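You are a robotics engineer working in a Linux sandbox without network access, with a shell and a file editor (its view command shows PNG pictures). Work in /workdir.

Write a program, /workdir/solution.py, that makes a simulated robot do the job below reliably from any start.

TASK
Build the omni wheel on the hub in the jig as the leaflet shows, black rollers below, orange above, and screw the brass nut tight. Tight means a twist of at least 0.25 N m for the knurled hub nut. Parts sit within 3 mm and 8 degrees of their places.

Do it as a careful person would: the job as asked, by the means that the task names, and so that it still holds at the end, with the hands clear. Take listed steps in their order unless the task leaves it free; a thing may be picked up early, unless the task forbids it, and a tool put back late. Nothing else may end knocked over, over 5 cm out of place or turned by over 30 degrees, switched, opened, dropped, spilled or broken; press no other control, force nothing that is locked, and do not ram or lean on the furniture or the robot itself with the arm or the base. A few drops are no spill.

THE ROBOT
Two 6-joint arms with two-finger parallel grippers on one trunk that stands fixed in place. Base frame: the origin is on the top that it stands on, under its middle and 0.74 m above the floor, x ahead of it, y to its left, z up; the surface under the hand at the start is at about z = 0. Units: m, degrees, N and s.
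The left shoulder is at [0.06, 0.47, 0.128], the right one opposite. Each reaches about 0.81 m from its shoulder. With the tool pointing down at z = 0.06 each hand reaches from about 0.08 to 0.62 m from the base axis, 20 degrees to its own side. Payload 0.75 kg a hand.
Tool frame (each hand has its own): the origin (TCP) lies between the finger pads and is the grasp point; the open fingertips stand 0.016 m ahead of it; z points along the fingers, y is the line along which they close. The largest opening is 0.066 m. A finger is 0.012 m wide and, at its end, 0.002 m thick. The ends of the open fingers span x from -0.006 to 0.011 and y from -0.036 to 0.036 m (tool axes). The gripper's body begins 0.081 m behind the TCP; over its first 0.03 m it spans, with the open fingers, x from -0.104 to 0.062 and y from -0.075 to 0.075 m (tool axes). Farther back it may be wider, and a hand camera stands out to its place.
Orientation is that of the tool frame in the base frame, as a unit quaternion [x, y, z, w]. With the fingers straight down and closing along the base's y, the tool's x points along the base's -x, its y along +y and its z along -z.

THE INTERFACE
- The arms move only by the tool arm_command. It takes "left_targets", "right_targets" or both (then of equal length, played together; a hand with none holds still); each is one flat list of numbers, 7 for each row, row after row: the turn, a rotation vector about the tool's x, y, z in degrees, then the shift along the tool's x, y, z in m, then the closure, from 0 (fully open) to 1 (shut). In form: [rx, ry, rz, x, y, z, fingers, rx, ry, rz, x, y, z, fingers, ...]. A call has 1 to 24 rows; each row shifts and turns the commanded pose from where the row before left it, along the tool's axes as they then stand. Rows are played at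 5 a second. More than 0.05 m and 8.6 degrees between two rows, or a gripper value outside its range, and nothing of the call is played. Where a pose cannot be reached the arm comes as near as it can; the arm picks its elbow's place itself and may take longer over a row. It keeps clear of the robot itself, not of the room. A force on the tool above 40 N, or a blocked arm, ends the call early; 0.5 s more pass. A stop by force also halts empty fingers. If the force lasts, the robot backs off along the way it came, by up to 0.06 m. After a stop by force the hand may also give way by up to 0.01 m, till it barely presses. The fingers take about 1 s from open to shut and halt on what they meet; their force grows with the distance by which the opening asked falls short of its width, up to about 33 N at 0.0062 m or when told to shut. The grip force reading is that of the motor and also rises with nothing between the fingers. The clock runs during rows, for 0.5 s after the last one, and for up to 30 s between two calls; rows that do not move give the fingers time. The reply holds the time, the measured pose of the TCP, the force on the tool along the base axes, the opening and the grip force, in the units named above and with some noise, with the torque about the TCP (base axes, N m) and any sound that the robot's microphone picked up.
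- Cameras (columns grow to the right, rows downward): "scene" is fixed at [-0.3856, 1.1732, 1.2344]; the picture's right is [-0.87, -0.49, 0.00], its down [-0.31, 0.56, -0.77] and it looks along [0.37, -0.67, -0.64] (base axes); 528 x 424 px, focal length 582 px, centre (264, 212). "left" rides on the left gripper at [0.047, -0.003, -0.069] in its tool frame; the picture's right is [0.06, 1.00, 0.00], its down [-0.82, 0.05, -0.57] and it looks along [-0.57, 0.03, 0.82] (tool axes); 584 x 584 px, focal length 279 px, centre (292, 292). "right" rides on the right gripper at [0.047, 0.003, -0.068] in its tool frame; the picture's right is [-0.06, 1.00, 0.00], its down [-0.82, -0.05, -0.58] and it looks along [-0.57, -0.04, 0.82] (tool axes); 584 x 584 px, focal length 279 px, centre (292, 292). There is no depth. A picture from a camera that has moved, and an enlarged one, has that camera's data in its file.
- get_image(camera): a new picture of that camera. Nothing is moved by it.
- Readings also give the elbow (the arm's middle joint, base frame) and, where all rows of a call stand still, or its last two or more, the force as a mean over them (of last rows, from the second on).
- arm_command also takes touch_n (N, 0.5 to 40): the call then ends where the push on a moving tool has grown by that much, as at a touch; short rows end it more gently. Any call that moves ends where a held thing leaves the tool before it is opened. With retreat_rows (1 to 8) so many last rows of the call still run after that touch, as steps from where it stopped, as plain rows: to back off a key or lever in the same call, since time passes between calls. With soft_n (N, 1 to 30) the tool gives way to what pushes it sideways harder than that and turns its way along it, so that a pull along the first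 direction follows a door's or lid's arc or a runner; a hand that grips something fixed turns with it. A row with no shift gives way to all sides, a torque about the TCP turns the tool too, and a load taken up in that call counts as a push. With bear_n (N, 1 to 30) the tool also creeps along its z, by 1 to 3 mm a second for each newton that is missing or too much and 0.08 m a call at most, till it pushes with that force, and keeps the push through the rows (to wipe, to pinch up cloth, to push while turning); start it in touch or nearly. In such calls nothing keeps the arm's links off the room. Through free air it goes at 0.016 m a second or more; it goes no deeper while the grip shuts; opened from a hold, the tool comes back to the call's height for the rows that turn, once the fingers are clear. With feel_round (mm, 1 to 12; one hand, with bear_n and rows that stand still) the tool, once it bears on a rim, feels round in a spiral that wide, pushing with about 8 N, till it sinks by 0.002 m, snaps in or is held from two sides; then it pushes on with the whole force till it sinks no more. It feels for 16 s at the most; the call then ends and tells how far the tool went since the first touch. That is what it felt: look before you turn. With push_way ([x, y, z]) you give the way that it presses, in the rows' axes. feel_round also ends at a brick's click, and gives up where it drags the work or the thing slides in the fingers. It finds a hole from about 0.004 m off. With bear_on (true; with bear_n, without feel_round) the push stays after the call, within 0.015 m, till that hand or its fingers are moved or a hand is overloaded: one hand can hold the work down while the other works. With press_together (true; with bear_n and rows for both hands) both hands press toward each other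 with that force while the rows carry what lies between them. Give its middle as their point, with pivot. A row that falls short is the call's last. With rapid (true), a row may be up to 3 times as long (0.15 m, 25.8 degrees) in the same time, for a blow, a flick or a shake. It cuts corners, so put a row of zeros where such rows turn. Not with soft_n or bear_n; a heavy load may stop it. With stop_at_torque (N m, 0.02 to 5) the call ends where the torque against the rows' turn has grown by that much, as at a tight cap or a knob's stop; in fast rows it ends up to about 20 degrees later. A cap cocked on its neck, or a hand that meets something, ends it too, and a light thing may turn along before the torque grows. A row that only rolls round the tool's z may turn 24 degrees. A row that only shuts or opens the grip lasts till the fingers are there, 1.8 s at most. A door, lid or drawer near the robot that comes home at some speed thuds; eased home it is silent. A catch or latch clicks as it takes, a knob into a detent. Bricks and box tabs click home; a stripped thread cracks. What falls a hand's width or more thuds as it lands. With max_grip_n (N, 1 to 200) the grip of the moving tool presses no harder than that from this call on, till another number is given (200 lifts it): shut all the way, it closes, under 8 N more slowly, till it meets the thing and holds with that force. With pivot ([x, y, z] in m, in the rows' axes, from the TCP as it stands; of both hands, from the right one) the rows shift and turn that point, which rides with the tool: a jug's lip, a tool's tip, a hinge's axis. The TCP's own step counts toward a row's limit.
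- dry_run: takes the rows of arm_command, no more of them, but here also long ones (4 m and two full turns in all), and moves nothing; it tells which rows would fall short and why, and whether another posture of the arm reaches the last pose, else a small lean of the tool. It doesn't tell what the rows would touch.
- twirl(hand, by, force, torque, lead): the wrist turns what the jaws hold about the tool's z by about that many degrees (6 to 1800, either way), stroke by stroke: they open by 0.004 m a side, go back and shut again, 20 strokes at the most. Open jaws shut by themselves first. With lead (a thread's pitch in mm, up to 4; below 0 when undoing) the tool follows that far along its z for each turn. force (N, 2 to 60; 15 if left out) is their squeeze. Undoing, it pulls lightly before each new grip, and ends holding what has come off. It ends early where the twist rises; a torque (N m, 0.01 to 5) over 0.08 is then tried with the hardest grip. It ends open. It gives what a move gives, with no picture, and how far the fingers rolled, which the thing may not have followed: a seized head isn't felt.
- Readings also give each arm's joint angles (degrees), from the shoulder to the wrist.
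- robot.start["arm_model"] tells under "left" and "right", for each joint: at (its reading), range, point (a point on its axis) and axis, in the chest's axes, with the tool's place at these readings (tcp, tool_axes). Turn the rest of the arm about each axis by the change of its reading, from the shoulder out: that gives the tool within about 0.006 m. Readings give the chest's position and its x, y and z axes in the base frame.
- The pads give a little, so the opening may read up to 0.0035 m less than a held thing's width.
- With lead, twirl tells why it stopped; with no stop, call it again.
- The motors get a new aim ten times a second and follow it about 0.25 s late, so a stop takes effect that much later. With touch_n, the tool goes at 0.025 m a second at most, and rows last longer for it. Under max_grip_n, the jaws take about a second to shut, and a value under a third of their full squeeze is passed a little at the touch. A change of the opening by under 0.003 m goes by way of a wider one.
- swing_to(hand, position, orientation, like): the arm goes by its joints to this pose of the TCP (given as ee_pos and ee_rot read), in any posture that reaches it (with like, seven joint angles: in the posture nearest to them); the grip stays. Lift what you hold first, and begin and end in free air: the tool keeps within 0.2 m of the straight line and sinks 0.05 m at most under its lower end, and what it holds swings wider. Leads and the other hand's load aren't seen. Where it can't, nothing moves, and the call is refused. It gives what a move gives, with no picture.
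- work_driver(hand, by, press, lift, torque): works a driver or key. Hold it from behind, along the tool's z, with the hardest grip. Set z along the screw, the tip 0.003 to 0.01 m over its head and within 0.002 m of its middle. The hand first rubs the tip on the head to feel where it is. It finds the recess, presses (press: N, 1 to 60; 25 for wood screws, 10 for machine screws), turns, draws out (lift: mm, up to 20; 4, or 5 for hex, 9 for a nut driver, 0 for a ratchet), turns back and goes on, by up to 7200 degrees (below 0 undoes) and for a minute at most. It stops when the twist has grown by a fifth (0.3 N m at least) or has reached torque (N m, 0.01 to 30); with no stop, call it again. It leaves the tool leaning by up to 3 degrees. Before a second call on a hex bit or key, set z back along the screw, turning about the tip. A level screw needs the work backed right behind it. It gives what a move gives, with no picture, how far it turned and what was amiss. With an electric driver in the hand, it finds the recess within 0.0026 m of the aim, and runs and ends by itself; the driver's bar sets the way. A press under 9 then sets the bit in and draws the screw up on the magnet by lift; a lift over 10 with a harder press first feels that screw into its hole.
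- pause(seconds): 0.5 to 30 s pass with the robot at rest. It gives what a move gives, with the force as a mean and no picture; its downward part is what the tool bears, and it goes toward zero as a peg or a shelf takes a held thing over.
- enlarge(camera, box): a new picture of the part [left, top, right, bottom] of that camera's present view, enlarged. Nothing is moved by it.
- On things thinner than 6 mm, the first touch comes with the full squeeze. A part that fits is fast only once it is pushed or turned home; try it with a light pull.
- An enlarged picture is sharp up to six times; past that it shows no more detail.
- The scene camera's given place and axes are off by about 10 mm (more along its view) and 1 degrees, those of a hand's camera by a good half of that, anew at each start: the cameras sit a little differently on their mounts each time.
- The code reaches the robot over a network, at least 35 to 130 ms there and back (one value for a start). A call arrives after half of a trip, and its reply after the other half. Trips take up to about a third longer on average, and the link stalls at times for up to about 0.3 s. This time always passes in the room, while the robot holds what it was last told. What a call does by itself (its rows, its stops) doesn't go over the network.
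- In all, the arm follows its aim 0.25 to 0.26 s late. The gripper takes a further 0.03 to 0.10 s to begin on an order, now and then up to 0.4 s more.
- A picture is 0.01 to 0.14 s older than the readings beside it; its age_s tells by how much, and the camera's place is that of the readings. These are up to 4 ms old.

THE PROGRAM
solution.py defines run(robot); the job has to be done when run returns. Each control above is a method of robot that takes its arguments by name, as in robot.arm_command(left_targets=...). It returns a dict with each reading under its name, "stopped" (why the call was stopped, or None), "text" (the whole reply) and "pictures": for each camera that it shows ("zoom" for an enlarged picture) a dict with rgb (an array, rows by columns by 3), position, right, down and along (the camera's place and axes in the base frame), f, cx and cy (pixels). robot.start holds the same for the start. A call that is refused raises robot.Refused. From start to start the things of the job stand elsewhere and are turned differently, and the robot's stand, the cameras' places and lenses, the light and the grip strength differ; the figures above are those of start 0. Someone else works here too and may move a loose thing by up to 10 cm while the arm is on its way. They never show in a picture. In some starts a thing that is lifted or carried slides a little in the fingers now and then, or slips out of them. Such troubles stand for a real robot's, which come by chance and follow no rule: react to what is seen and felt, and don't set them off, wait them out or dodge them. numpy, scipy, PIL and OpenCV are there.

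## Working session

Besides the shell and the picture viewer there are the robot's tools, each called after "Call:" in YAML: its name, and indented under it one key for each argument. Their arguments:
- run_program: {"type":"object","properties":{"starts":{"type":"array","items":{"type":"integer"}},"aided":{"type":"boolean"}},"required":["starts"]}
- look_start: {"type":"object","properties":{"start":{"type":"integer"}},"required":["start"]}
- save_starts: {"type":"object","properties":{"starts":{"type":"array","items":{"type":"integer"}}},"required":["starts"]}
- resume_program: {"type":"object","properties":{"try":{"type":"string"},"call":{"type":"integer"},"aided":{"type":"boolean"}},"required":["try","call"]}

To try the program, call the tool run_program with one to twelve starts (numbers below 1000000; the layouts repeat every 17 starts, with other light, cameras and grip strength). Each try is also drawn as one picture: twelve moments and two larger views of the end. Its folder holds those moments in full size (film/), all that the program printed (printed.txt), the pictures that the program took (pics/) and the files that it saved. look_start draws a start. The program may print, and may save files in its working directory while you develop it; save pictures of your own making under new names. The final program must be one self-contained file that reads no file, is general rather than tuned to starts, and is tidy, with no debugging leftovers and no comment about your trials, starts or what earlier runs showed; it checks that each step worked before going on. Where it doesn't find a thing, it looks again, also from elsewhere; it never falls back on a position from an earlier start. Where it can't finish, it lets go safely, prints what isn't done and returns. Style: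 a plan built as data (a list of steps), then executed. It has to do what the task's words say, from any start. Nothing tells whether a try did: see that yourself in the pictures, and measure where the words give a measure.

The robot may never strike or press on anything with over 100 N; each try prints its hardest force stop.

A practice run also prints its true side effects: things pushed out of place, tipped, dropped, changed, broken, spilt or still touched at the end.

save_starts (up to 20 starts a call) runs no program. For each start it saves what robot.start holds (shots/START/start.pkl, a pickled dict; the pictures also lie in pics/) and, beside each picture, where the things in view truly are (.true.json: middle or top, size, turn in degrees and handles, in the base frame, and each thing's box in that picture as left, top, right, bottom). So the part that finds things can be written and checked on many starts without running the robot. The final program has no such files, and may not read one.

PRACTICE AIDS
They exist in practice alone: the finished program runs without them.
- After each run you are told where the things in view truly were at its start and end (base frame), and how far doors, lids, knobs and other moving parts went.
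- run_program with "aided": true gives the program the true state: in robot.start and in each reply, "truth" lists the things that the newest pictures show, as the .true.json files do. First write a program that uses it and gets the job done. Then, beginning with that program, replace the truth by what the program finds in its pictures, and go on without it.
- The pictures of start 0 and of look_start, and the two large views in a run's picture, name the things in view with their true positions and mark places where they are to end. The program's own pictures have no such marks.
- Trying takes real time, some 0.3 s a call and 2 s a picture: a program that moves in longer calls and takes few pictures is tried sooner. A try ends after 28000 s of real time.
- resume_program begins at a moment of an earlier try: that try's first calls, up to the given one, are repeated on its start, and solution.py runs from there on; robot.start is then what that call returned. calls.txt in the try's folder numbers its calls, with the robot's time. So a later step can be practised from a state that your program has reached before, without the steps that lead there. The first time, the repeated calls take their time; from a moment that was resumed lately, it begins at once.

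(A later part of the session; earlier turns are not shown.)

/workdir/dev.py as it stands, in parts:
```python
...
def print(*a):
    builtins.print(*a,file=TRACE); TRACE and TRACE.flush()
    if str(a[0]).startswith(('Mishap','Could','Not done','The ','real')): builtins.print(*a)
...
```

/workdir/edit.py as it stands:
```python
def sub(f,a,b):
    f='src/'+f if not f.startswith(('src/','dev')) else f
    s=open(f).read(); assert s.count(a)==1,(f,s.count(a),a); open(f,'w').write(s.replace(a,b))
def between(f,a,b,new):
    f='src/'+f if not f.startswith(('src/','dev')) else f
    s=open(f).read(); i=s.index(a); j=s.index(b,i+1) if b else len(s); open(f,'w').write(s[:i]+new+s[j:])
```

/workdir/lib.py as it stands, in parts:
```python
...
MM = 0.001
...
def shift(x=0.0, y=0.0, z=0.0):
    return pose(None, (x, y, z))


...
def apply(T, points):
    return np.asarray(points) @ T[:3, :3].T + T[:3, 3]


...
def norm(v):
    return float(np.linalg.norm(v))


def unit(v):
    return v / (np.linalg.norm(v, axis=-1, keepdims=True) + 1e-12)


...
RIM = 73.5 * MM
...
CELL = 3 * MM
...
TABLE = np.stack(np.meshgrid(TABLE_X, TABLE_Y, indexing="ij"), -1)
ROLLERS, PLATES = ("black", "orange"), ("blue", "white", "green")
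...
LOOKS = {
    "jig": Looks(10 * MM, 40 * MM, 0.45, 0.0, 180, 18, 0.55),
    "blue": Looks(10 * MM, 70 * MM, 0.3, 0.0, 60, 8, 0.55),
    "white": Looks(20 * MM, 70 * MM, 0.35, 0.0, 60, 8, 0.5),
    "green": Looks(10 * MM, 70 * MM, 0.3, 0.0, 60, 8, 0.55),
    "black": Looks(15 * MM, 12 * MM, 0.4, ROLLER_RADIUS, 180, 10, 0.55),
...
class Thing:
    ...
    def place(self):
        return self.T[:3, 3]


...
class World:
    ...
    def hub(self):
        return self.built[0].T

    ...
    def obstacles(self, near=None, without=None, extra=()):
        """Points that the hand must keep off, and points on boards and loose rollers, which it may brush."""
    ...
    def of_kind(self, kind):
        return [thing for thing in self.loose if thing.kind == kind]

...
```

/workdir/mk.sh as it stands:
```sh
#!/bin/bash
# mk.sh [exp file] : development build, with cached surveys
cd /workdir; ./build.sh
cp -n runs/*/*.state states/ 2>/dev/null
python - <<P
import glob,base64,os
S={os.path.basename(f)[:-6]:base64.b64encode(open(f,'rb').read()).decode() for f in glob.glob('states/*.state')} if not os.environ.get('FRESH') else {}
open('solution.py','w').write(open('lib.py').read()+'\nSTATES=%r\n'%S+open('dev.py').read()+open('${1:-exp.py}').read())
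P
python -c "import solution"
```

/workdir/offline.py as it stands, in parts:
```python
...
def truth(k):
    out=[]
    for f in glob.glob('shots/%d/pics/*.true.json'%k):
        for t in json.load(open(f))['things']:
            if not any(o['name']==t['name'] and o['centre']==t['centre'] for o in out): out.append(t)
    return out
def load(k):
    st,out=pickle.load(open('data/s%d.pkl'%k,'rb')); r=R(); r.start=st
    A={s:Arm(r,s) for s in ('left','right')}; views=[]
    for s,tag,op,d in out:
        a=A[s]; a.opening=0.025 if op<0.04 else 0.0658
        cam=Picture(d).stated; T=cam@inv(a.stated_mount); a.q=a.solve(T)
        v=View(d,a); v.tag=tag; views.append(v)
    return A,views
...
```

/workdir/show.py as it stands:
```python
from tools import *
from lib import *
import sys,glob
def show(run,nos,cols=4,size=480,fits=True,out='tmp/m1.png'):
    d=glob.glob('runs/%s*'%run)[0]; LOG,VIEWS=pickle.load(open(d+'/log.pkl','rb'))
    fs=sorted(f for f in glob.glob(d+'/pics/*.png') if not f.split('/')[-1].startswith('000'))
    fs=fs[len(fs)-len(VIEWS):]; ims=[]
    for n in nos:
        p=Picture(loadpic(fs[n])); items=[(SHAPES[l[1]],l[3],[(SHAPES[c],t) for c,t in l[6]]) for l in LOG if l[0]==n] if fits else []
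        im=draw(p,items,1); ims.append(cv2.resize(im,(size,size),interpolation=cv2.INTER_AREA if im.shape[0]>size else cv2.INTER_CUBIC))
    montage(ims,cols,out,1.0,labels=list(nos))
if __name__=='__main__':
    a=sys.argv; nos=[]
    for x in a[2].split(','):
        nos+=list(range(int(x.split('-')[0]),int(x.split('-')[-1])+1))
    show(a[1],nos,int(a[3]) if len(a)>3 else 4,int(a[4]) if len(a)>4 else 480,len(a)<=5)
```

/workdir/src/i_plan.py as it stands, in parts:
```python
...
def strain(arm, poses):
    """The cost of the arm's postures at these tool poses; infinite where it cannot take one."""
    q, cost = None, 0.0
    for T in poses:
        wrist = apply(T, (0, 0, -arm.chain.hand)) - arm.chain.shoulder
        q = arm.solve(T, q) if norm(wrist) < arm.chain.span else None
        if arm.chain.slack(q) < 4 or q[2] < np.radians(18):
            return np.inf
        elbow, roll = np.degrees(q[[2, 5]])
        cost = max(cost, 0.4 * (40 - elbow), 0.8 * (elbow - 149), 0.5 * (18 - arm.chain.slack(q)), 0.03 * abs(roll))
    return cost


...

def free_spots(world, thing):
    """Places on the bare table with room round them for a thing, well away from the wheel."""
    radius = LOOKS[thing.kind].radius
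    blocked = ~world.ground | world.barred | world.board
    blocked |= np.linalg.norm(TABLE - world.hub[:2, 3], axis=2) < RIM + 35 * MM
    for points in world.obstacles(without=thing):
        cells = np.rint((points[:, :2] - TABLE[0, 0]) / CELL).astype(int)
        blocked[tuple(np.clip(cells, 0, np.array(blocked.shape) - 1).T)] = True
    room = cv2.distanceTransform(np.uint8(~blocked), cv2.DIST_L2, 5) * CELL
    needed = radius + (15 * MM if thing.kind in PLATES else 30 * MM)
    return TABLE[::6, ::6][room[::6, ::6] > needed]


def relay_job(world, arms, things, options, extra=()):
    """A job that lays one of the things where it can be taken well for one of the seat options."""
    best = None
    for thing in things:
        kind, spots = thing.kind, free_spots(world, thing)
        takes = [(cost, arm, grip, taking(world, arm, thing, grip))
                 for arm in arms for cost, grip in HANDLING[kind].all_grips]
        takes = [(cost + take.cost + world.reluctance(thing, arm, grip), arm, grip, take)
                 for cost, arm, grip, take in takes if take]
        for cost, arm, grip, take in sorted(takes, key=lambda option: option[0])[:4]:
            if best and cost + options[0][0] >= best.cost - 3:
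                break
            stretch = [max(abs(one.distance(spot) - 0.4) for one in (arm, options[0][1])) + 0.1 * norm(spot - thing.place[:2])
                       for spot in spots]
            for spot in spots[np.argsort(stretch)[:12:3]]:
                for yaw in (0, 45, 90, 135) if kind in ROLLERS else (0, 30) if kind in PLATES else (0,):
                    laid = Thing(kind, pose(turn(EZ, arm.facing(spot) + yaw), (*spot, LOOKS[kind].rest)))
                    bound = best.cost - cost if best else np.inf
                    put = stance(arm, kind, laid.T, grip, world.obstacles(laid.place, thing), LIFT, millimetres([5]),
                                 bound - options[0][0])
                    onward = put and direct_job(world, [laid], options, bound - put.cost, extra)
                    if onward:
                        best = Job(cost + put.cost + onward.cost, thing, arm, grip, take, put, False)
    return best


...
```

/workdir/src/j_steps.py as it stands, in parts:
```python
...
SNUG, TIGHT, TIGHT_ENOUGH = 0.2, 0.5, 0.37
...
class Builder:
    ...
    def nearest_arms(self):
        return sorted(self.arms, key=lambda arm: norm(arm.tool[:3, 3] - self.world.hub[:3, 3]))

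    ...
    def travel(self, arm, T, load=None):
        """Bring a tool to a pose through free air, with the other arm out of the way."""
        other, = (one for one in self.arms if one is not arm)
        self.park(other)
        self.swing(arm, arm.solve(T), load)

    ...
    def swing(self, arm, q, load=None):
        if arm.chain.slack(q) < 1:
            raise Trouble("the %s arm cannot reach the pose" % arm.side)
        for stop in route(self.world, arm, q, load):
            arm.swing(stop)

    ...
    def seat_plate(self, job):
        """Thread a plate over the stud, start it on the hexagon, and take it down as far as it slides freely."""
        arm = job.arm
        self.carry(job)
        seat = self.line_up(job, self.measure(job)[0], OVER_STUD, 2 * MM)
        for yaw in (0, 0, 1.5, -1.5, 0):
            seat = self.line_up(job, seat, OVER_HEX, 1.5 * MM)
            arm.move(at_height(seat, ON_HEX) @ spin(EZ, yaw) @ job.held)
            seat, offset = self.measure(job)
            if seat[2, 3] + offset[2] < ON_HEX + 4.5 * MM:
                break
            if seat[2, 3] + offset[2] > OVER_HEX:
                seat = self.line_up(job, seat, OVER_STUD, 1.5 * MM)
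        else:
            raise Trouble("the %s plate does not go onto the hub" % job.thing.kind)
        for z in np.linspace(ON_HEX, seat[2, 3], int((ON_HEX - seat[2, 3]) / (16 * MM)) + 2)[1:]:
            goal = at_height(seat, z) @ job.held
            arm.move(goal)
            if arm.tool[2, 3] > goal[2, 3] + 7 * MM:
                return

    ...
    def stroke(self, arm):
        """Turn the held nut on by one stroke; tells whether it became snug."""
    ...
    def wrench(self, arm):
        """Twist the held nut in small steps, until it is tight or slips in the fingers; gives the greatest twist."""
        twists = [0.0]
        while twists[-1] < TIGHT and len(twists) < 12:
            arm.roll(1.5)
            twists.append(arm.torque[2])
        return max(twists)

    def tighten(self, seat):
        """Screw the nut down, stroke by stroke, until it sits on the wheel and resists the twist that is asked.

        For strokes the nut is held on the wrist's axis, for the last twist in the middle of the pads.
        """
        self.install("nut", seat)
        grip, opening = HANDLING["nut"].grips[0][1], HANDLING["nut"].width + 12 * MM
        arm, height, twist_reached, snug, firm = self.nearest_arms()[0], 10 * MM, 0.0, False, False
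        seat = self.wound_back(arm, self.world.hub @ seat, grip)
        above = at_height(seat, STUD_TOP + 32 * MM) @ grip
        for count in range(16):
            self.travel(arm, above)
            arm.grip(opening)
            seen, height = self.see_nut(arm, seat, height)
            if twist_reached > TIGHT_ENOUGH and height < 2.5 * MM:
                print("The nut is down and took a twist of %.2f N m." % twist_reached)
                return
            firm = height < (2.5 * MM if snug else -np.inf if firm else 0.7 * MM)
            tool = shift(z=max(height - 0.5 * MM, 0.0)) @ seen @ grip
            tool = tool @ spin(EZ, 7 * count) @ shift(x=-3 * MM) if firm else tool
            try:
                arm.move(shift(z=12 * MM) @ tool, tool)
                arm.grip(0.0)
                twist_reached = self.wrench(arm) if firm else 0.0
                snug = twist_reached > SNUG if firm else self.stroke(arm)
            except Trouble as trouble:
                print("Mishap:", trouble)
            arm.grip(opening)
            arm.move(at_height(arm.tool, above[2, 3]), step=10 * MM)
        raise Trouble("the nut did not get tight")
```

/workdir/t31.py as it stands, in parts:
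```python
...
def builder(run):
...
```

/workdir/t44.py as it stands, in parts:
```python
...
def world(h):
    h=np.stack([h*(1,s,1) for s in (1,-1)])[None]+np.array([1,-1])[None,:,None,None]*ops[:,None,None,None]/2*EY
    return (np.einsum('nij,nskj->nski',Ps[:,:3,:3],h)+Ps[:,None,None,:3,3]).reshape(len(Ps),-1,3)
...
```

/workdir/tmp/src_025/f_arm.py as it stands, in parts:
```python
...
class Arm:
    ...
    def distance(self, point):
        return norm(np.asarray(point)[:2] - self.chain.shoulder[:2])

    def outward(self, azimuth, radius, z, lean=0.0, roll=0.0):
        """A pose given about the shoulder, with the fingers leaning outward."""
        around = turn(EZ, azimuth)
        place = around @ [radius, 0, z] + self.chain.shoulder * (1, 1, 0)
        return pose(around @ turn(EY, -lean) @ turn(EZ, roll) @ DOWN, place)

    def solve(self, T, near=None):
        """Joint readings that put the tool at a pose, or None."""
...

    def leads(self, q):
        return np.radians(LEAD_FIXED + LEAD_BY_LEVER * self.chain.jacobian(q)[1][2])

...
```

Call:
run_program:
  starts: [21,24,9,16]

```text
start 21: the program ran to its end; ended at 748 s after 385 calls; force stops 0; side effects: none; picture: runs/029_start21/film.png
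truly, at the start (base frame, m): slotted plate middle [0.275, 0.175, 0.006], turned -78.0 degrees; middle plate middle [0.13, -0.136, 0.015], turned -79.0 degrees; cover plate middle [0.369, -0.187, 0.006], turned -55.0 degrees; wheel roller middle [0.202, 0.043, 0.013], turned -80.0 degrees; wheel roller middle [0.482, 0.261, 0.013], turned 162.0 degrees; wheel roller middle [0.28, 0.302, 0.021], turned 72.0 degrees; wheel roller middle [0.263, 0.493, 0.013], turned -101.0 degrees; wheel roller middle [0.393, 0.42, 0.018], turned -100.0 degrees; wheel roller middle [0.545, 0.338, 0.013], turned 120.0 degrees; wheel roller middle [0.568, -0.251, 0.013], turned 118.0 degrees; wheel roller middle [0.209, -0.441, 0.018], turned -86.0 degrees; wheel roller middle [0.515, -0.457, 0.013], turned -117.0 degrees; wheel roller middle [0.125, -0.326, 0.016], turned 4.0 degrees; wheel roller middle [0.29, -0.517, 0.013], turned -19.0 degrees; knurled hub nut middle [0.429, 0.138, 0.007], turned -121.0 degrees; hex hub middle [0.33, -0.01, 0.057], turned -90.0 degrees
truly, at the end (base frame, m): slotted plate middle [0.33, -0.01, 0.041], turned -32.0 degrees; middle plate middle [0.33, -0.01, 0.062], turned 29.0 degrees; cover plate middle [0.33, -0.01, 0.083], turned 88.0 degrees; wheel roller middle [0.331, 0.052, 0.044], turned -2.0 degrees; wheel roller middle [0.385, 0.02, 0.044], turned -61.0 degrees; wheel roller middle [0.274, -0.039, 0.044], turned 118.0 degrees; wheel roller middle [0.329, -0.073, 0.044], turned 178.0 degrees; wheel roller middle [0.277, 0.023, 0.044], turned 58.0 degrees; wheel roller middle [0.383, -0.044, 0.044], turned 58.0 degrees; wheel roller middle [0.36, -0.065, 0.074], turned -152.0 degrees; wheel roller middle [0.393, -0.011, 0.074],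 turned 88.0 degrees; wheel roller middle [0.267, -0.009, 0.074], turned -90.0 degrees; wheel roller middle [0.362, 0.044, 0.074], turned 149.0 degrees; wheel roller middle [0.298, -0.064, 0.074], turned 149.0 degrees; wheel roller middle [0.3, 0.045, 0.074], turned -151.0 degrees; knurled hub nut middle [0.33, -0.01, 0.096], turned -56.0 degrees
Mishap: the black part is not where it was
Mishap: the right arm cannot reach the pose
Could not put in the orange roller (6 of 6): the right arm cannot reach the pose.
The nut is down and took a twist of 0.48 N m.
The wheel is built and the nut is tight.
real 1158 s

start 24: the program ran to its end; ended at 805 s after 382 calls; force stops 0; side effects: none; picture: runs/029_start24/film.png
truly, at the start (base frame, m): slotted plate middle [0.135, 0.177, 0.006], turned -84.0 degrees; middle plate middle [0.189, -0.193, 0.015], turned 88.0 degrees; cover plate middle [0.506, -0.232, 0.006], turned -32.0 degrees; wheel roller middle [0.256, 0.471, 0.013], turned -122.0 degrees; wheel roller middle [0.396, 0.402, 0.013], turned 16.0 degrees; wheel roller middle [-0.001, 0.303, 0.013], turned -171.0 degrees; wheel roller middle [0.396, 0.289, 0.013], turned -97.0 degrees; wheel roller middle [0.283, 0.235, 0.013], turned -160.0 degrees; wheel roller middle [0.169, 0.066, 0.013], turned 175.0 degrees; wheel roller middle [0.353, -0.502, 0.013], turned -155.0 degrees; wheel roller middle [0.041, -0.338, 0.013], turned -49.0 degrees; wheel roller middle [0.472, -0.425, 0.013], turned -137.0 degrees; wheel roller middle [0.264, -0.471, 0.013], turned -137.0 degrees; wheel roller middle [0.139, 0.002, 0.013], turned -152.0 degrees; wheel roller middle [0.246, -0.363, 0.021], turned -167.0 degrees; knurled hub nut middle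 [0.368, 0.118, 0.007], turned 101.0 degrees
truly, at the end (base frame, m): slotted plate middle [0.28, -0.01, 0.041], turned 148.0 degrees; middle plate middle [0.28, -0.01, 0.062], turned -153.0 degrees; cover plate middle [0.28, -0.01, 0.083], turned -32.0 degrees; wheel roller middle [0.278, -0.073, 0.044], turned 178.0 degrees; wheel roller middle [0.282, 0.053, 0.044], turned -2.0 degrees; wheel roller middle [0.335, 0.02, 0.044], turned -62.0 degrees; wheel roller middle [0.225, -0.039, 0.044], turned -62.0 degrees; wheel roller middle [0.333, -0.043, 0.044], turned 58.0 degrees; wheel roller middle [0.227, 0.023, 0.044], turned 58.0 degrees; wheel roller middle [0.252, 0.046, 0.074], turned -153.0 degrees; wheel roller middle [0.314, 0.043, 0.074], turned 148.0 degrees; wheel roller middle [0.217, -0.007, 0.074], turned -92.0 degrees; wheel roller middle [0.308, -0.066, 0.074], turned -153.0 degrees; wheel roller middle [0.343, -0.013, 0.074], turned -93.0 degrees; wheel roller middle [0.246, -0.063, 0.074], turned -32.0 degrees; knurled hub nut middle [0.28, -0.01, 0.096], turned 55.0 degrees
Mishap: there is no clear way for the left arm
The nut is down and took a twist of 0.50 N m.
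The wheel is built and the nut is tight.
real 1293 s

start 9: the program ran to its end; ended at 764 s after 410 calls; force stops 0; side effects: none; picture: runs/029_start9/film.png
truly, at the start (base frame, m): slotted plate middle [0.378, 0.176, 0.006], turned 154.0 degrees; middle plate middle [0.191, -0.187, 0.015], turned 43.0 degrees; cover plate middle [0.484, -0.181, 0.006], turned -82.0 degrees; wheel roller middle [0.147, 0.247, 0.013], turned -126.0 degrees; wheel roller middle [0.187, 0.488, 0.013], turned 33.0 degrees; wheel roller middle [0.449, 0.411, 0.013], turned 58.0 degrees; wheel roller middle [0.21, 0.029, 0.013], turned -125.0 degrees; wheel roller middle [0.13, 0.137, 0.013], turned -1.0 degrees; wheel roller middle [0.259, 0.48, 0.013], turned 80.0 degrees; wheel roller middle [0.382, -0.525, 0.013], turned 96.0 degrees; wheel roller middle [0.394, -0.345, 0.021], turned -80.0 degrees; wheel roller middle [0.328, -0.358, 0.021], turned -80.0 degrees; wheel roller middle [0.322, -0.477, 0.013], turned 20.0 degrees; wheel roller middle [0.461, -0.366, 0.013], turned 133.0 degrees; wheel roller middle [0.218, -0.481, 0.013], turned 36.0 degrees; knurled hub nut middle [0.391, 0.481, 0.007], turned 101.0 degrees
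truly, at the end (base frame, m): slotted plate middle [0.33, -0.01, 0.041], turned 147.0 degrees; middle plate middle [0.33, -0.01, 0.062], turned -32.0 degrees; cover plate middle [0.33, -0.01, 0.083], turned -93.0 degrees; wheel roller middle [0.333, 0.053, 0.044], turned -3.0 degrees; wheel roller middle [0.386, 0.019, 0.044], turned -63.0 degrees; wheel roller middle [0.383, -0.044, 0.044], turned 57.0 degrees; wheel roller middle [0.277, 0.024, 0.044], turned -123.0 degrees; wheel roller middle [0.327, -0.073, 0.044], turned -3.0 degrees; wheel roller middle [0.274, -0.038, 0.044], turned -63.0 degrees; wheel roller middle [0.297, -0.063, 0.074], turned 148.0 degrees; wheel roller middle [0.393, -0.012, 0.074], turned 88.0 degrees; wheel roller middle [0.36, -0.065, 0.074], turned -152.0 degrees; wheel roller middle [0.302, 0.046, 0.074], turned -152.0 degrees; wheel roller middle [0.268, -0.007, 0.074], turned -92.0 degrees; wheel roller middle [0.364, 0.043, 0.074], turned -32.0 degrees; knurled hub nut middle [0.33, -0.01, 0.096], turned 176.0 degrees
The nut is down and took a twist of 0.55 N m.
The wheel is built and the nut is tight.
real 1189 s

start 16: the program ran to its end; ended at 728 s after 377 calls; force stops 0; side effects: none; picture: runs/029_start16/film.png
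truly, at the start (base frame, m): slotted plate middle [0.31, 0.122, 0.006], turned -154.0 degrees; middle plate middle [0.183, -0.177, 0.015], turned 98.0 degrees; cover plate middle [0.426, -0.186, 0.006], turned 106.0 degrees; wheel roller middle [0.494, 0.359, 0.013], turned 175.0 degrees; wheel roller middle [0.455, 0.191, 0.013], turned 8.0 degrees; wheel roller middle [0.095, 0.341, 0.013], turned 114.0 degrees; wheel roller middle [0.322, 0.47, 0.013], turned -82.0 degrees; wheel roller middle [0.34, 0.258, 0.013], turned -23.0 degrees; wheel roller middle [0.606, -0.263, 0.013], turned -164.0 degrees; wheel roller middle [0.539, -0.34, 0.013], turned 48.0 degrees; wheel roller middle [0.125, -0.311, 0.013], turned 35.0 degrees; wheel roller middle [0.271, -0.398, 0.021], turned -163.0 degrees; wheel roller middle [0.211, -0.466, 0.013], turned -179.0 degrees; wheel roller middle [0.429, -0.466, 0.013], turned -152.0 degrees; knurled hub nut middle [0.466, 0.253, 0.007], turned -102.0 degrees; hex hub middle [0.33, -0.01, 0.057], turned -90.0 degrees
truly, at the end (base frame, m): slotted plate middle [0.33, -0.01, 0.041], turned -92.0 degrees; middle plate middle [0.33, -0.01, 0.062], turned 29.0 degrees; cover plate middle [0.33, -0.01, 0.083], turned 88.0 degrees; wheel roller middle [0.383, -0.043, 0.044], turned 58.0 degrees; wheel roller middle [0.328, -0.072, 0.044], turned -2.0 degrees; wheel roller middle [0.276, 0.023, 0.044], turned 58.0 degrees; wheel roller middle [0.385, 0.02, 0.044], turned -62.0 degrees; wheel roller middle [0.275, -0.04, 0.044], turned -62.0 degrees; wheel roller middle [0.332, 0.053, 0.044], turned -3.0 degrees; wheel roller middle [0.36, -0.065, 0.074], turned -151.0 degrees; wheel roller middle [0.297, -0.063, 0.074], turned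 -31.0 degrees; wheel roller middle [0.393, -0.01, 0.074], turned -91.0 degrees; wheel roller middle [0.3, 0.045, 0.074], turned 29.0 degrees; wheel roller middle [0.362, 0.044, 0.074], turned 149.0 degrees; wheel roller middle [0.267, -0.008, 0.074], turned -91.0 degrees; knurled hub nut middle [0.33, -0.01, 0.096], turned 59.0 degrees
The nut is down and took a twist of 0.40 N m.
The wheel is built and the nut is tight.
real 1135 s
```

```bash
cd /workdir; for k in 21 24; do grep -v '^    [mP] \|^     roll' runs/029_start$k/trace.txt | grep -B3 -A6 "Mishap" | cut -c1-180; echo ======; done; grep -h "HEARD\|REFUSED\|RELAY\|search\|NOT-IN" runs/029*/trace.txt | cut -c1-170;  grep -A22 "SEAT nut" runs/029_start16/trace.txt | cut -c1-120 | tail -5; tail -32 runs/029_start16/trace.txt | cut -c1-100
```

```text
SEAT black left cost 13 from [263.  494.4  11.8] lean 14/10 v35 call 110 t256
   judge v38 black [-0.1 -0.4  1.4 -0.1  0.3  0. ] 0.83 0.83 0.89 OK
SEAT black left cost 22 from [544.2 338.5  12.3] lean 2/24 v39 call 125 t300
Mishap: the black part is not where it was
SEAT black left cost 11 from [478.2 408.7  11.7] lean 10/10 v42 call 136 t328
   judge v45 black [ 0.4  0.1  0.7  0.1  0.  -0.8] 0.81 0.81 0.85 OK
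SEAT black left cost 7 from [482.1 262.4  11.7] lean 11/8 v46 call 150 t362
   judge v50 black [-1.  -0.1  1.   0.1  0.1  0.3] 0.86 0.86 0.85 OK
   judge v51 black [-1.5 -0.2  2.  -0.1  0.2 -0.1] 0.64 0.66 0.82 OK
   judge v51 black [ 0.1  0.3  0.2  0.  -0.3  0.1] 0.79 0.78 0.82 OK
--
SEAT orange right cost 17 from [ 210.7 -439.7   20.1] lean 28/8 v74 call 251 t625
   judge v77 orange [-0.3 -0.1  1.1  0.   0.3 -0.9] 0.80 0.80 0.90 OK
SEAT orange right cost 27 from [ 126.9 -326.8   13.8] lean 17/10 v78 call 265 t667
Mishap: the right arm cannot reach the pose
Could not put in the orange roller (6 of 6): the right arm cannot reach the pose.
   judge v83 orange [ 0.5  0.5  1.2 -0.1 -0.3 -0.1] 0.79 0.80 0.89 OK
   judge v84 orange [-0.4 -0.3  1.5 -0.  -0.2 -0. ] 0.71 0.72 0.79 OK
   judge v84 orange [ 0.2 -0.2  1.   0.1 -0.3  0.8] 0.74 0.75 0.80 OK
   judge v84 orange [ 0.3 -0.9  1.1  0.  -0.1 -0.2] 0.75 0.76 0.80 OK
   judge v84 orange [-1.   0.5  0.4  0.   0.2 -0.6] 0.78 0.80 0.79 OK
======
   judge v61 orange [-0.1  0.3  0.8 -0.   0.1 -0.3] 0.79 0.80 0.81 OK
RELAY orange right cost 46 from [  48.4 -337.5   12.9] lean 32/32 v62 call 222 t620
SEAT orange left cost 5 from [-120.     6.    12.7] lean 8/8 v64 call 237 t664
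Mishap: there is no clear way for the left arm
SEAT orange left cost 14 from [-120.     6.    12.7] lean 16/16 v65 call 241 t705
   judge v68 orange [-0.3  0.   0.9  0.1  1.4  0.1] 0.80 0.85 0.88 OK
   judge v69 orange [ 0.7  0.1  1.3  0.1 -0.2 -0.3] 0.79 0.81 0.85 OK
   judge v69 orange [ 1.  -0.3  1.   0.  -0.3  0.8] 0.82 0.83 0.85 OK
   judge v69 orange [ 0.8 -0.8  0.6 -0.1 -0.1  0.4] 0.87 0.87 0.85 OK
   judge v69 orange [-0.5  0.5  0.6  0.1 -0.1  0.4] 0.80 0.80 0.85 OK
======
  HEARD call 355 [('stopped in row 17 (left hand)', 'the torque grew by the amount asked; the commanded pose is now the measured one')]
  search orange v0-14 missing 0
RELAY orange right cost 46 from [  48.4 -337.5   12.9] lean 32/32 v62 call 222 t620
  HEARD call 366 [('stopped in row 15 (left hand)', 'the torque grew by the amount asked; the commanded pose is now the measured one')]
RELAY black left cost 17 from [181.8 489.9  11.7] lean 34/32 v50 call 149 t362
  HEARD call 372 [('stopped in row 17 (left hand)', 'the torque grew by the amount asked; the commanded pose is now the measured one')]
     roll 1.5 q6 119 T 0.40 [-1.3, 1.4, -1.0] 0.0414
     roll 1.5 q6 117 T 0.37 [4.0, -9.1, -0.6] 0.0414
     roll 1.5 q6 116 T 0.35 [12.5, -25.1, 3.8] 0.0414
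     roll 1.5 q6 114 T 0.28 [-5.4, 9.9, -2.8] 0.0414
     roll 1.5 q6 112 T 0.28 [10.1, -16.7, 0.6] 0.0413
    m v93 (-0.0 0.3 3.3) 0.4deg s0.84/0.68 Fz3 [ 0.6  0.2 -0.8  0.  -0.  -0.4]
   judge v94 green [-0.3 -0.2  0.6  0.1  0.3 -0.2] 0.84 0.84 0.69 OK
SEAT nut left cost 8 from [468.1 246.9  -0.8] lean 1/0 v95 call 302 t808
    m v97 (-2.9 2.1 38.5) 1.2deg s0.84/0.84 Fz-8 [-0.3 -0.  -2.9  0.1  0.5 -0. ]
    m v98 (0.1 -0.5 21.9) 0.5deg s0.80/0.88 Fz4 [-0.4 -0.  -2.8 -0.   0.8 -0. ]
     roll 300 q6 -150 T 0.07 [8.1, -14.8, 2.5] 0.04
   judge v99 nut [ 0.4 -0.1  7.7  0.1 -0.3  1.7] 0.77 0.79 0.89 OK
   nut v100 h7.7 s0.74/0.89
     roll 300 q6 -152 T 0.07 [-8.8, 15.9, -3.7] 0.04
   nut v101 h5.4 s0.76/0.87
     roll 300 q6 -152 T 0.07 [-3.1, 4.7, 0.2] 0.0401
   nut v102 h3.2 s0.77/0.89
     roll 300 q6 -152 T 0.04 [-3.5, 4.9, 0.7] 0.04
   nut v103 h1.2 s0.78/0.87
  HEARD call 355 [('stopped in row 17 (left hand)', 'the torque grew by the amount asked; the comman
     roll 300 q6 -107 T -0.20 [-11.6, 20.8, -2.6] 0.0402
   nut v104 h-0.4 s0.77/0.83
     roll 1.5 q6 121 T 0.10 [9.8, -17.1, 0.8] 0.0414
     roll 1.5 q6 120 T 0.14 [9.2, -19.3, 4.2] 0.0414
     roll 1.5 q6 119 T 0.21 [-9.9, 15.7, -6.5] 0.0414
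     roll 1.5 q6 119 T 0.40 [-1.3, 1.4, -1.0] 0.0414
     roll 1.5 q6 117 T 0.37 [4.0, -9.1, -0.6] 0.0414
     roll 1.5 q6 116 T 0.35 [12.5, -25.1, 3.8] 0.0414
     roll 1.5 q6 114 T 0.28 [-5.4, 9.9, -2.8] 0.0414
     roll 1.5 q6 112 T 0.28 [10.1, -16.7, 0.6] 0.0413
     roll 1.5 q6 111 T 0.23 [4.2, -7.5, 0.5] 0.0413
     roll 1.5 q6 109 T 0.18 [13.5, -22.9, 3.4] 0.0409
     roll 1.5 q6 106 T 0.09 [-4.3, 8.4, -3.9] 0.0409
   nut v105 h-0.4 s0.76/0.89
The nut is down and took a twist of 0.40 N m.
The wheel is built and the nut is tight.
real 1135 s
```

```bash
cd /workdir; export OMP_NUM_THREADS=1; grep -A9 "v78 call 265" runs/029_start21/trace.txt | cut -c1-150; python - <<'E'
import pickle,numpy as np
np.set_printoptions(precision=1,suppress=True,linewidth=200)
M=pickle.load(open('runs/029_start21/moves.pkl','rb'))
k=[i for i,m in enumerate(M) if abs(m[2][0,3]-0.127)<0.015 and abs(m[2][1,3]+0.327)<0.015][0]
for m in M[k:k+8]: print(m[0],m[2][:3,3]*1000,m[3][:3,3]*1000,np.degrees(m[4]),m[5],m[6])
E
python show.py 029_start24 62-65 4 380; cp tmp/m1.png tmp/m2.png
```

```text
SEAT orange right cost 27 from [ 126.9 -326.8   13.8] lean 17/10 v78 call 265 t667
    m v79 (1.9 -3.4 30.3) 1.5deg s0.89/0.85 Fz-4 [-1.1  0.1  1.2  0.  -0.3  0.1]
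    P v80 (0.3 1.4 6.4) 1.1deg s0.82/0.86 Fz-4 [-1.   0.1  1.2  0.  -0.3  0.2]
    P v81 (-0.4 0.6 3.8) 0.6deg s0.79/0.85 Fz3 [-1.1  0.1  1.3  0.  -0.4  0.1]
    P v82 (-0.6 -0.5 2.5) 0.5deg s0.77/0.88 Fz-4 [-1.3  0.2  1.5  0.  -0.6  0.2]
Mishap: the right arm cannot reach the pose
Could not put in the orange roller (6 of 6): the right arm cannot reach the pose.
   judge v83 orange [ 0.5  0.5  1.2 -0.1 -0.3 -0.1] 0.79 0.80 0.89 OK
   judge v84 orange [-0.4 -0.3  1.5 -0.  -0.2 -0. ] 0.71 0.72 0.79 OK
   judge v84 orange [ 0.2 -0.2  1.   0.1 -0.3  0.8] 0.74 0.75 0.80 OK
right [ 122.4 -325.4   23.9] [ 122.1 -325.5   23.3] [ 84.5 -15.4 152.5 -18.   54.9 -83.1] 0.5090909090909091 0.0316
right [ 111.  -316.    71.1] [ 112.2 -316.3   70.5] [ 87.7 -21.8 146.  -15.3  68.3 -84.5] 1.0 0.0238
right [364.2  43.8  83.6] [364.6  45.   90.3] [62.1 53.6 31.6 -9.  89.3 93. ] 1.0 0.0238
right [363.7  44.1  83.5] [363.8  44.5  87.6] [62.2 53.9 31.5 -8.9 89.6 92.8] 1.0 0.0238
right [363.9  43.9  83.4] [363.7  43.9  85.9] [62.2 53.9 31.8 -9.  89.5 92.7] 1.0 0.0238
right [ 418.  -181.3   20.8] [ 417.2 -181.4   21. ] [37.  33.  83.   3.7 72.  31.9] 0.5909090909090909 0.0266
right [ 417.1 -181.4   66.1] [ 417.2 -181.6   64.1] [37.  29.9 79.5  3.5 78.9 32.6] 1.0 0.0139
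right [291.   13.6 132.1] [290.6  13.7 130.6] [ 67.6  40.4  48.3  -9.1  93.5 -81.7] 1.0 0.0139
```

View /workdir/tmp/m2.png

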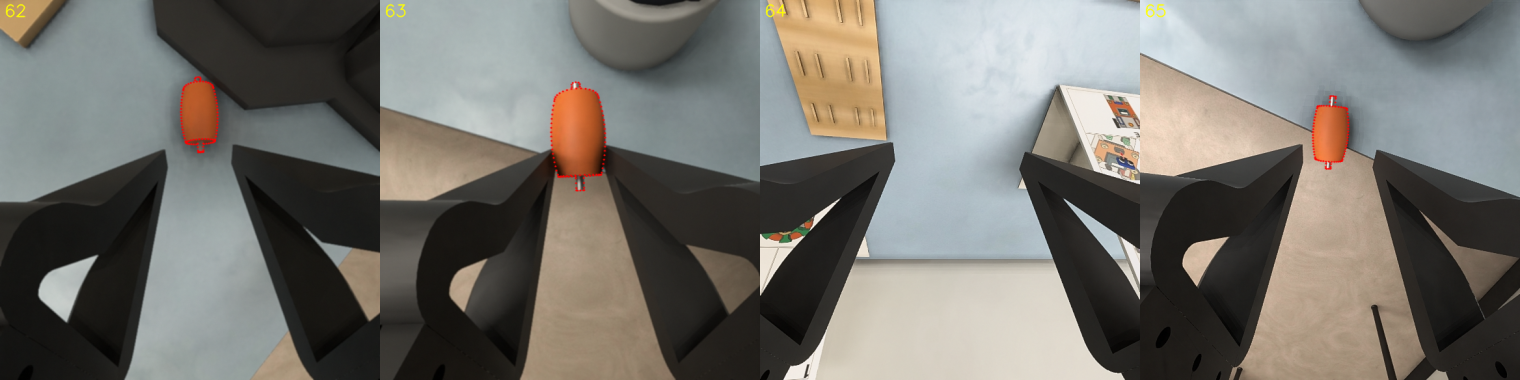

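```bash
cd /workdir; export OMP_NUM_THREADS=1 OPENBLAS_NUM_THREADS=1; python - <<'E'
from edit import *
between('src/i_plan.py','def free_spots','def relay_job','''def free_spots(world, thing, arms):
    """A few places in front of the robot with bare table round them for a thing, the handiest for some arms first."""
    blocked = ~world.ground | world.barred | world.board | (TABLE[..., 0] < 0.03)
    blocked |= np.linalg.norm(TABLE - world.hub[:2, 3], axis=2) < RIM + 35 * MM
    for points in world.obstacles(without=thing):
        cells = np.rint((points[:, :2] - TABLE[0, 0]) / CELL).astype(int)
        blocked[tuple(np.clip(cells, 0, np.array(blocked.shape) - 1).T)] = True
    room = cv2.distanceTransform(np.uint8(~blocked), cv2.DIST_L2, 5) * CELL
    needed = LOOKS[thing.kind].radius + (15 * MM if thing.kind in PLATES else 30 * MM)

    def stretch(spot):
        return max(abs(arm.distance(spot) - 0.4) for arm in arms) + 0.1 * norm(spot - thing.place[:2])

    chosen = []
    for spot in sorted(TABLE[::6, ::6][room[::6, ::6] > needed], key=stretch):
        if len(chosen) < 5 and all(norm(spot - other) > 50 * MM for other in chosen):
            chosen.append(spot)
    return chosen


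''')
sub('src/i_plan.py','        kind, spots = thing.kind, free_spots(world, thing)\n','        kind = thing.kind\n')
between('src/i_plan.py','            stretch = [max(abs(one','                for yaw in','            for spot in free_spots(world, thing, (arm, options[0][1])):\n')
sub('src/f_arm.py','''    def leads(self, q):''','''    def drawn_in(self, T):
        """A pose, brought toward the shoulder if the arm is too short for it."""
        wrist = apply(T, (0, 0, -self.chain.hand)) - self.chain.shoulder - self.base
        excess = norm(wrist[:2]) - np.sqrt(max((0.998 * self.chain.span) ** 2 - wrist[2] ** 2, 0.0))
        return shift(*-np.clip(excess, 0, 20 * MM) * unit(wrist[:2])) @ T

    def leads(self, q):''')
sub('src/f_arm.py','        for T in poses:\n            whole','        for T in map(self.drawn_in, poses):\n            whole')
sub('src/j_steps.py','self.swing(arm, arm.solve(T), load)','self.swing(arm, arm.solve(arm.drawn_in(T)), load)')
sub('src/j_steps.py','''        arm, height, twist_reached, snug, firm = self.nearest_arms()[0], 10 * MM, 0.0, False, False
''','''        arm, height, twists, snug, firm = self.nearest_arms()[0], 10 * MM, [0.0], False, False
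''')
sub('src/j_steps.py','''            if twist_reached > TIGHT_ENOUGH and height < 2.5 * MM:
                print("The nut is down and took a twist of %.2f N m." % twist_reached)
''','''            if height < 2.5 * MM and max(twists) > (TIGHT if len(twists) <= 3 else TIGHT_ENOUGH):
                print("The nut is down and took a twist of %.2f N m." % max(twists))
''')
sub('src/j_steps.py','''                twist_reached = self.wrench(arm) if firm else 0.0
                snug = twist_reached > SNUG if firm else self.stroke(arm)
''','''                twists = twists + [self.wrench(arm)] if firm else [0.0]
                snug = twists[-1] > SNUG if firm else self.stroke(arm)
''')
E
./mk.sh; cat > t49.py <<'E'
from t31 import *
import time
b=builder('019_start1'); w=b.world
for k,side in ((1,1),(0,-1)):
  for kind in ('black','green','nut'):
    th=w.of_kind(kind)[0]; t=time.time()
    print(kind,np.round(free_spots(w,th,b.arms),2).tolist(),np.round(free_spots(w,th,[b.arms[k]]*2),2).tolist(),round(time.time()-t,2))
a=b.arms[1]
for r in (0.5,0.55,0.57,0.58,0.6):
    T=a.outward(60,r,0.13); D=a.drawn_in(T); q=a.solve(D); print(r,(D-T)[:3,3]*1000,None if q is None else np.degrees(q[2]))
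E
python t49.py; grep -h "roll 1.5" runs/029_start9/trace.txt runs/029_start21/trace.txt runs/029_start24/trace.txt| awk '{printf "%s/%s ",$4,$6}'
```

```text
black [[0.08, 0.08], [0.13, 0.1], [0.08, 0.13], [0.42, 0.01], [0.11, 0.17]] [[0.38, -0.23], [0.44, -0.34], [0.46, -0.44], [0.46, -0.5], [0.47, -0.39]] 0.07
green [[0.37, -0.14], [0.42, -0.12], [0.31, -0.17], [0.46, -0.16], [0.51, -0.16]] [[0.33, -0.17], [0.46, -0.48], [0.38, -0.17], [0.51, -0.43], [0.51, -0.48]] 0.04
nut [[0.08, 0.08], [0.11, 0.11], [0.44, 0.01], [0.08, 0.15], [0.1, 0.2]] [[0.46, -0.44], [0.46, -0.34], [0.46, -0.5], [0.49, -0.41], [0.28, -0.21]] 0.06
black [[0.08, 0.08], [0.13, 0.1], [0.08, 0.13], [0.42, 0.01], [0.11, 0.17]] [[0.44, 0.6], [0.46, 0.53], [0.42, 0.31], [0.35, 0.19], [0.4, 0.64]] 0.07
green [[0.37, -0.14], [0.42, -0.12], [0.31, -0.17], [0.46, -0.16], [0.51, -0.16]] [[0.46, 0.56], [0.4, 0.58], [0.51, 0.55], [0.37, 0.55], [0.55, 0.51]] 0.04
nut [[0.08, 0.08], [0.11, 0.11], [0.44, 0.01], [0.08, 0.15], [0.1, 0.2]] [[0.46, 0.4], [0.44, 0.35], [0.46, 0.55], [0.44, 0.6], [0.4, 0.31]] 0.06
0.5 [0. 0. 0.] 65.96198931909875
0.55 [0. 0. 0.] 41.54817381138327
0.57 [0. 0. 0.] 21.02438934177605
0.58 [-4.45 -7.69  0.  ] 18.288686117255335
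0.6 [-10.02 -17.31   0.  ] None
122/0.11 120/0.14 119/0.22 118/0.27 116/0.30 114/0.27 112/0.19 111/0.19 109/0.15 108/0.14 106/0.03 111/0.22 110/0.19 108/0.15 106/0.06 105/0.05 103/0.14 103/0.21 102/0.37 101/0.47 100/0.55 119/0.08 117/0.14 116/0.16 115/0.16 113/0.24 112/0.25 111/0.31 110/0.37 109/0.41 107/0.46 106/0.48 119/0.06 118/0.06 117/0.07 115/-0.01 114/0.04 112/0.09 110/0.04 109/0.03 108/0.05 106/0.03 105/0.09 107/0.15 106/0.31 106/0.44 104/0.42 103/0.50 
```

```bash
cd /workdir; export OMP_NUM_THREADS=1 OPENBLAS_NUM_THREADS=1; python - <<'E'
from edit import *
sub('src/i_plan.py','''    blocked = ~world.ground | world.barred | world.board | (TABLE[..., 0] < 0.03)
''','''    blocked = ~world.ground | world.barred | world.board | (TABLE[..., 0] < 0.09)
''')
import json,glob,numpy as np
for k in range(17):
    things={}
    for f in glob.glob('shots/%d/pics/*.true.json'%k):
        d=json.load(open(f)); d=d if isinstance(d,list) else d.get('things',d)
        for t in d:
            if 'centre' in t: things[tuple(t['centre'])]=t
    for c,t in things.items():
        if 'board' in t['name']: continue
        r=np.hypot(*c[:2]); far=min(np.hypot(c[0]-0.06,abs(c[1])-0.47),9)
        if r<(0.2 if 'plate' in t['name'] else 0.16) or far>0.56 or c[0]<0.03: print(k,t['name'],c,'r %.3f reach %.3f yaw %.0f'%(r,far,t['yaw']))
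E
./mk.sh
```

```text
0 wheel roller (0.458, -0.048, 0.013) r 0.461 reach 0.580 yaw -33
1 wheel roller (0.127, 0.022, 0.013) r 0.129 reach 0.453 yaw 74
2 wheel roller (0.5, 0.12, 0.013) r 0.514 reach 0.562 yaw 86
2 wheel roller (0.465, 0.034, 0.013) r 0.466 reach 0.595 yaw 127
2 wheel roller (0.473, -0.074, 0.013) r 0.479 reach 0.572 yaw -179
3 middle plate (0.137, 0.026, 0.015) r 0.139 reach 0.451 yaw 0
3 cover plate (0.581, -0.131, 0.006) r 0.596 reach 0.622 yaw -104
3 wheel roller (0.425, -0.013, 0.013) r 0.425 reach 0.585 yaw -69
4 middle plate (0.13, -0.136, 0.015) r 0.188 reach 0.341 yaw -79
5 middle plate (0.177, -0.058, 0.015) r 0.186 reach 0.428 yaw 120
5 wheel roller (0.423, -0.026, 0.013) r 0.424 reach 0.574 yaw 15
5 knurled hub nut (0.484, 0.049, 0.007) r 0.486 reach 0.598 yaw -158
6 knurled hub nut (0.469, 0.038, 0.007) r 0.471 reach 0.595 yaw -133
7 wheel roller (-0.001, 0.303, 0.013) r 0.303 reach 0.178 yaw -171
7 wheel roller (0.139, 0.002, 0.013) r 0.139 reach 0.475 yaw -152
8 slotted plate (0.176, 0.094, 0.006) r 0.200 reach 0.393 yaw -128
8 wheel roller (0.446, 0.058, 0.013) r 0.450 reach 0.565 yaw 145
10 middle plate (0.158, 0.05, 0.015) r 0.166 reach 0.431 yaw -30
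10 cover plate (0.494, -0.099, 0.006) r 0.504 reach 0.571 yaw -172
11 cover plate (0.563, -0.188, 0.006) r 0.594 reach 0.577 yaw 178
11 wheel roller (0.416, -0.035, 0.013) r 0.417 reach 0.562 yaw -18
11 wheel roller (0.108, -0.011, 0.013) r 0.109 reach 0.462 yaw 160
11 wheel roller (0.494, -0.053, 0.013) r 0.497 reach 0.602 yaw -34
12 middle plate (0.141, -0.075, 0.015) r 0.160 reach 0.403 yaw -96
12 wheel roller (0.462, 0.008, 0.013) r 0.462 reach 0.612 yaw -136
13 knurled hub nut (0.451, 0.041, 0.007) r 0.453 reach 0.580 yaw 87
14 cover plate (0.445, -0.014, 0.006) r 0.445 reach 0.597 yaw 84
15 middle plate (0.159, -0.045, 0.015) r 0.165 reach 0.436 yaw -89
16 wheel roller (0.606, -0.263, 0.013) r 0.661 reach 0.584 yaw -164
```

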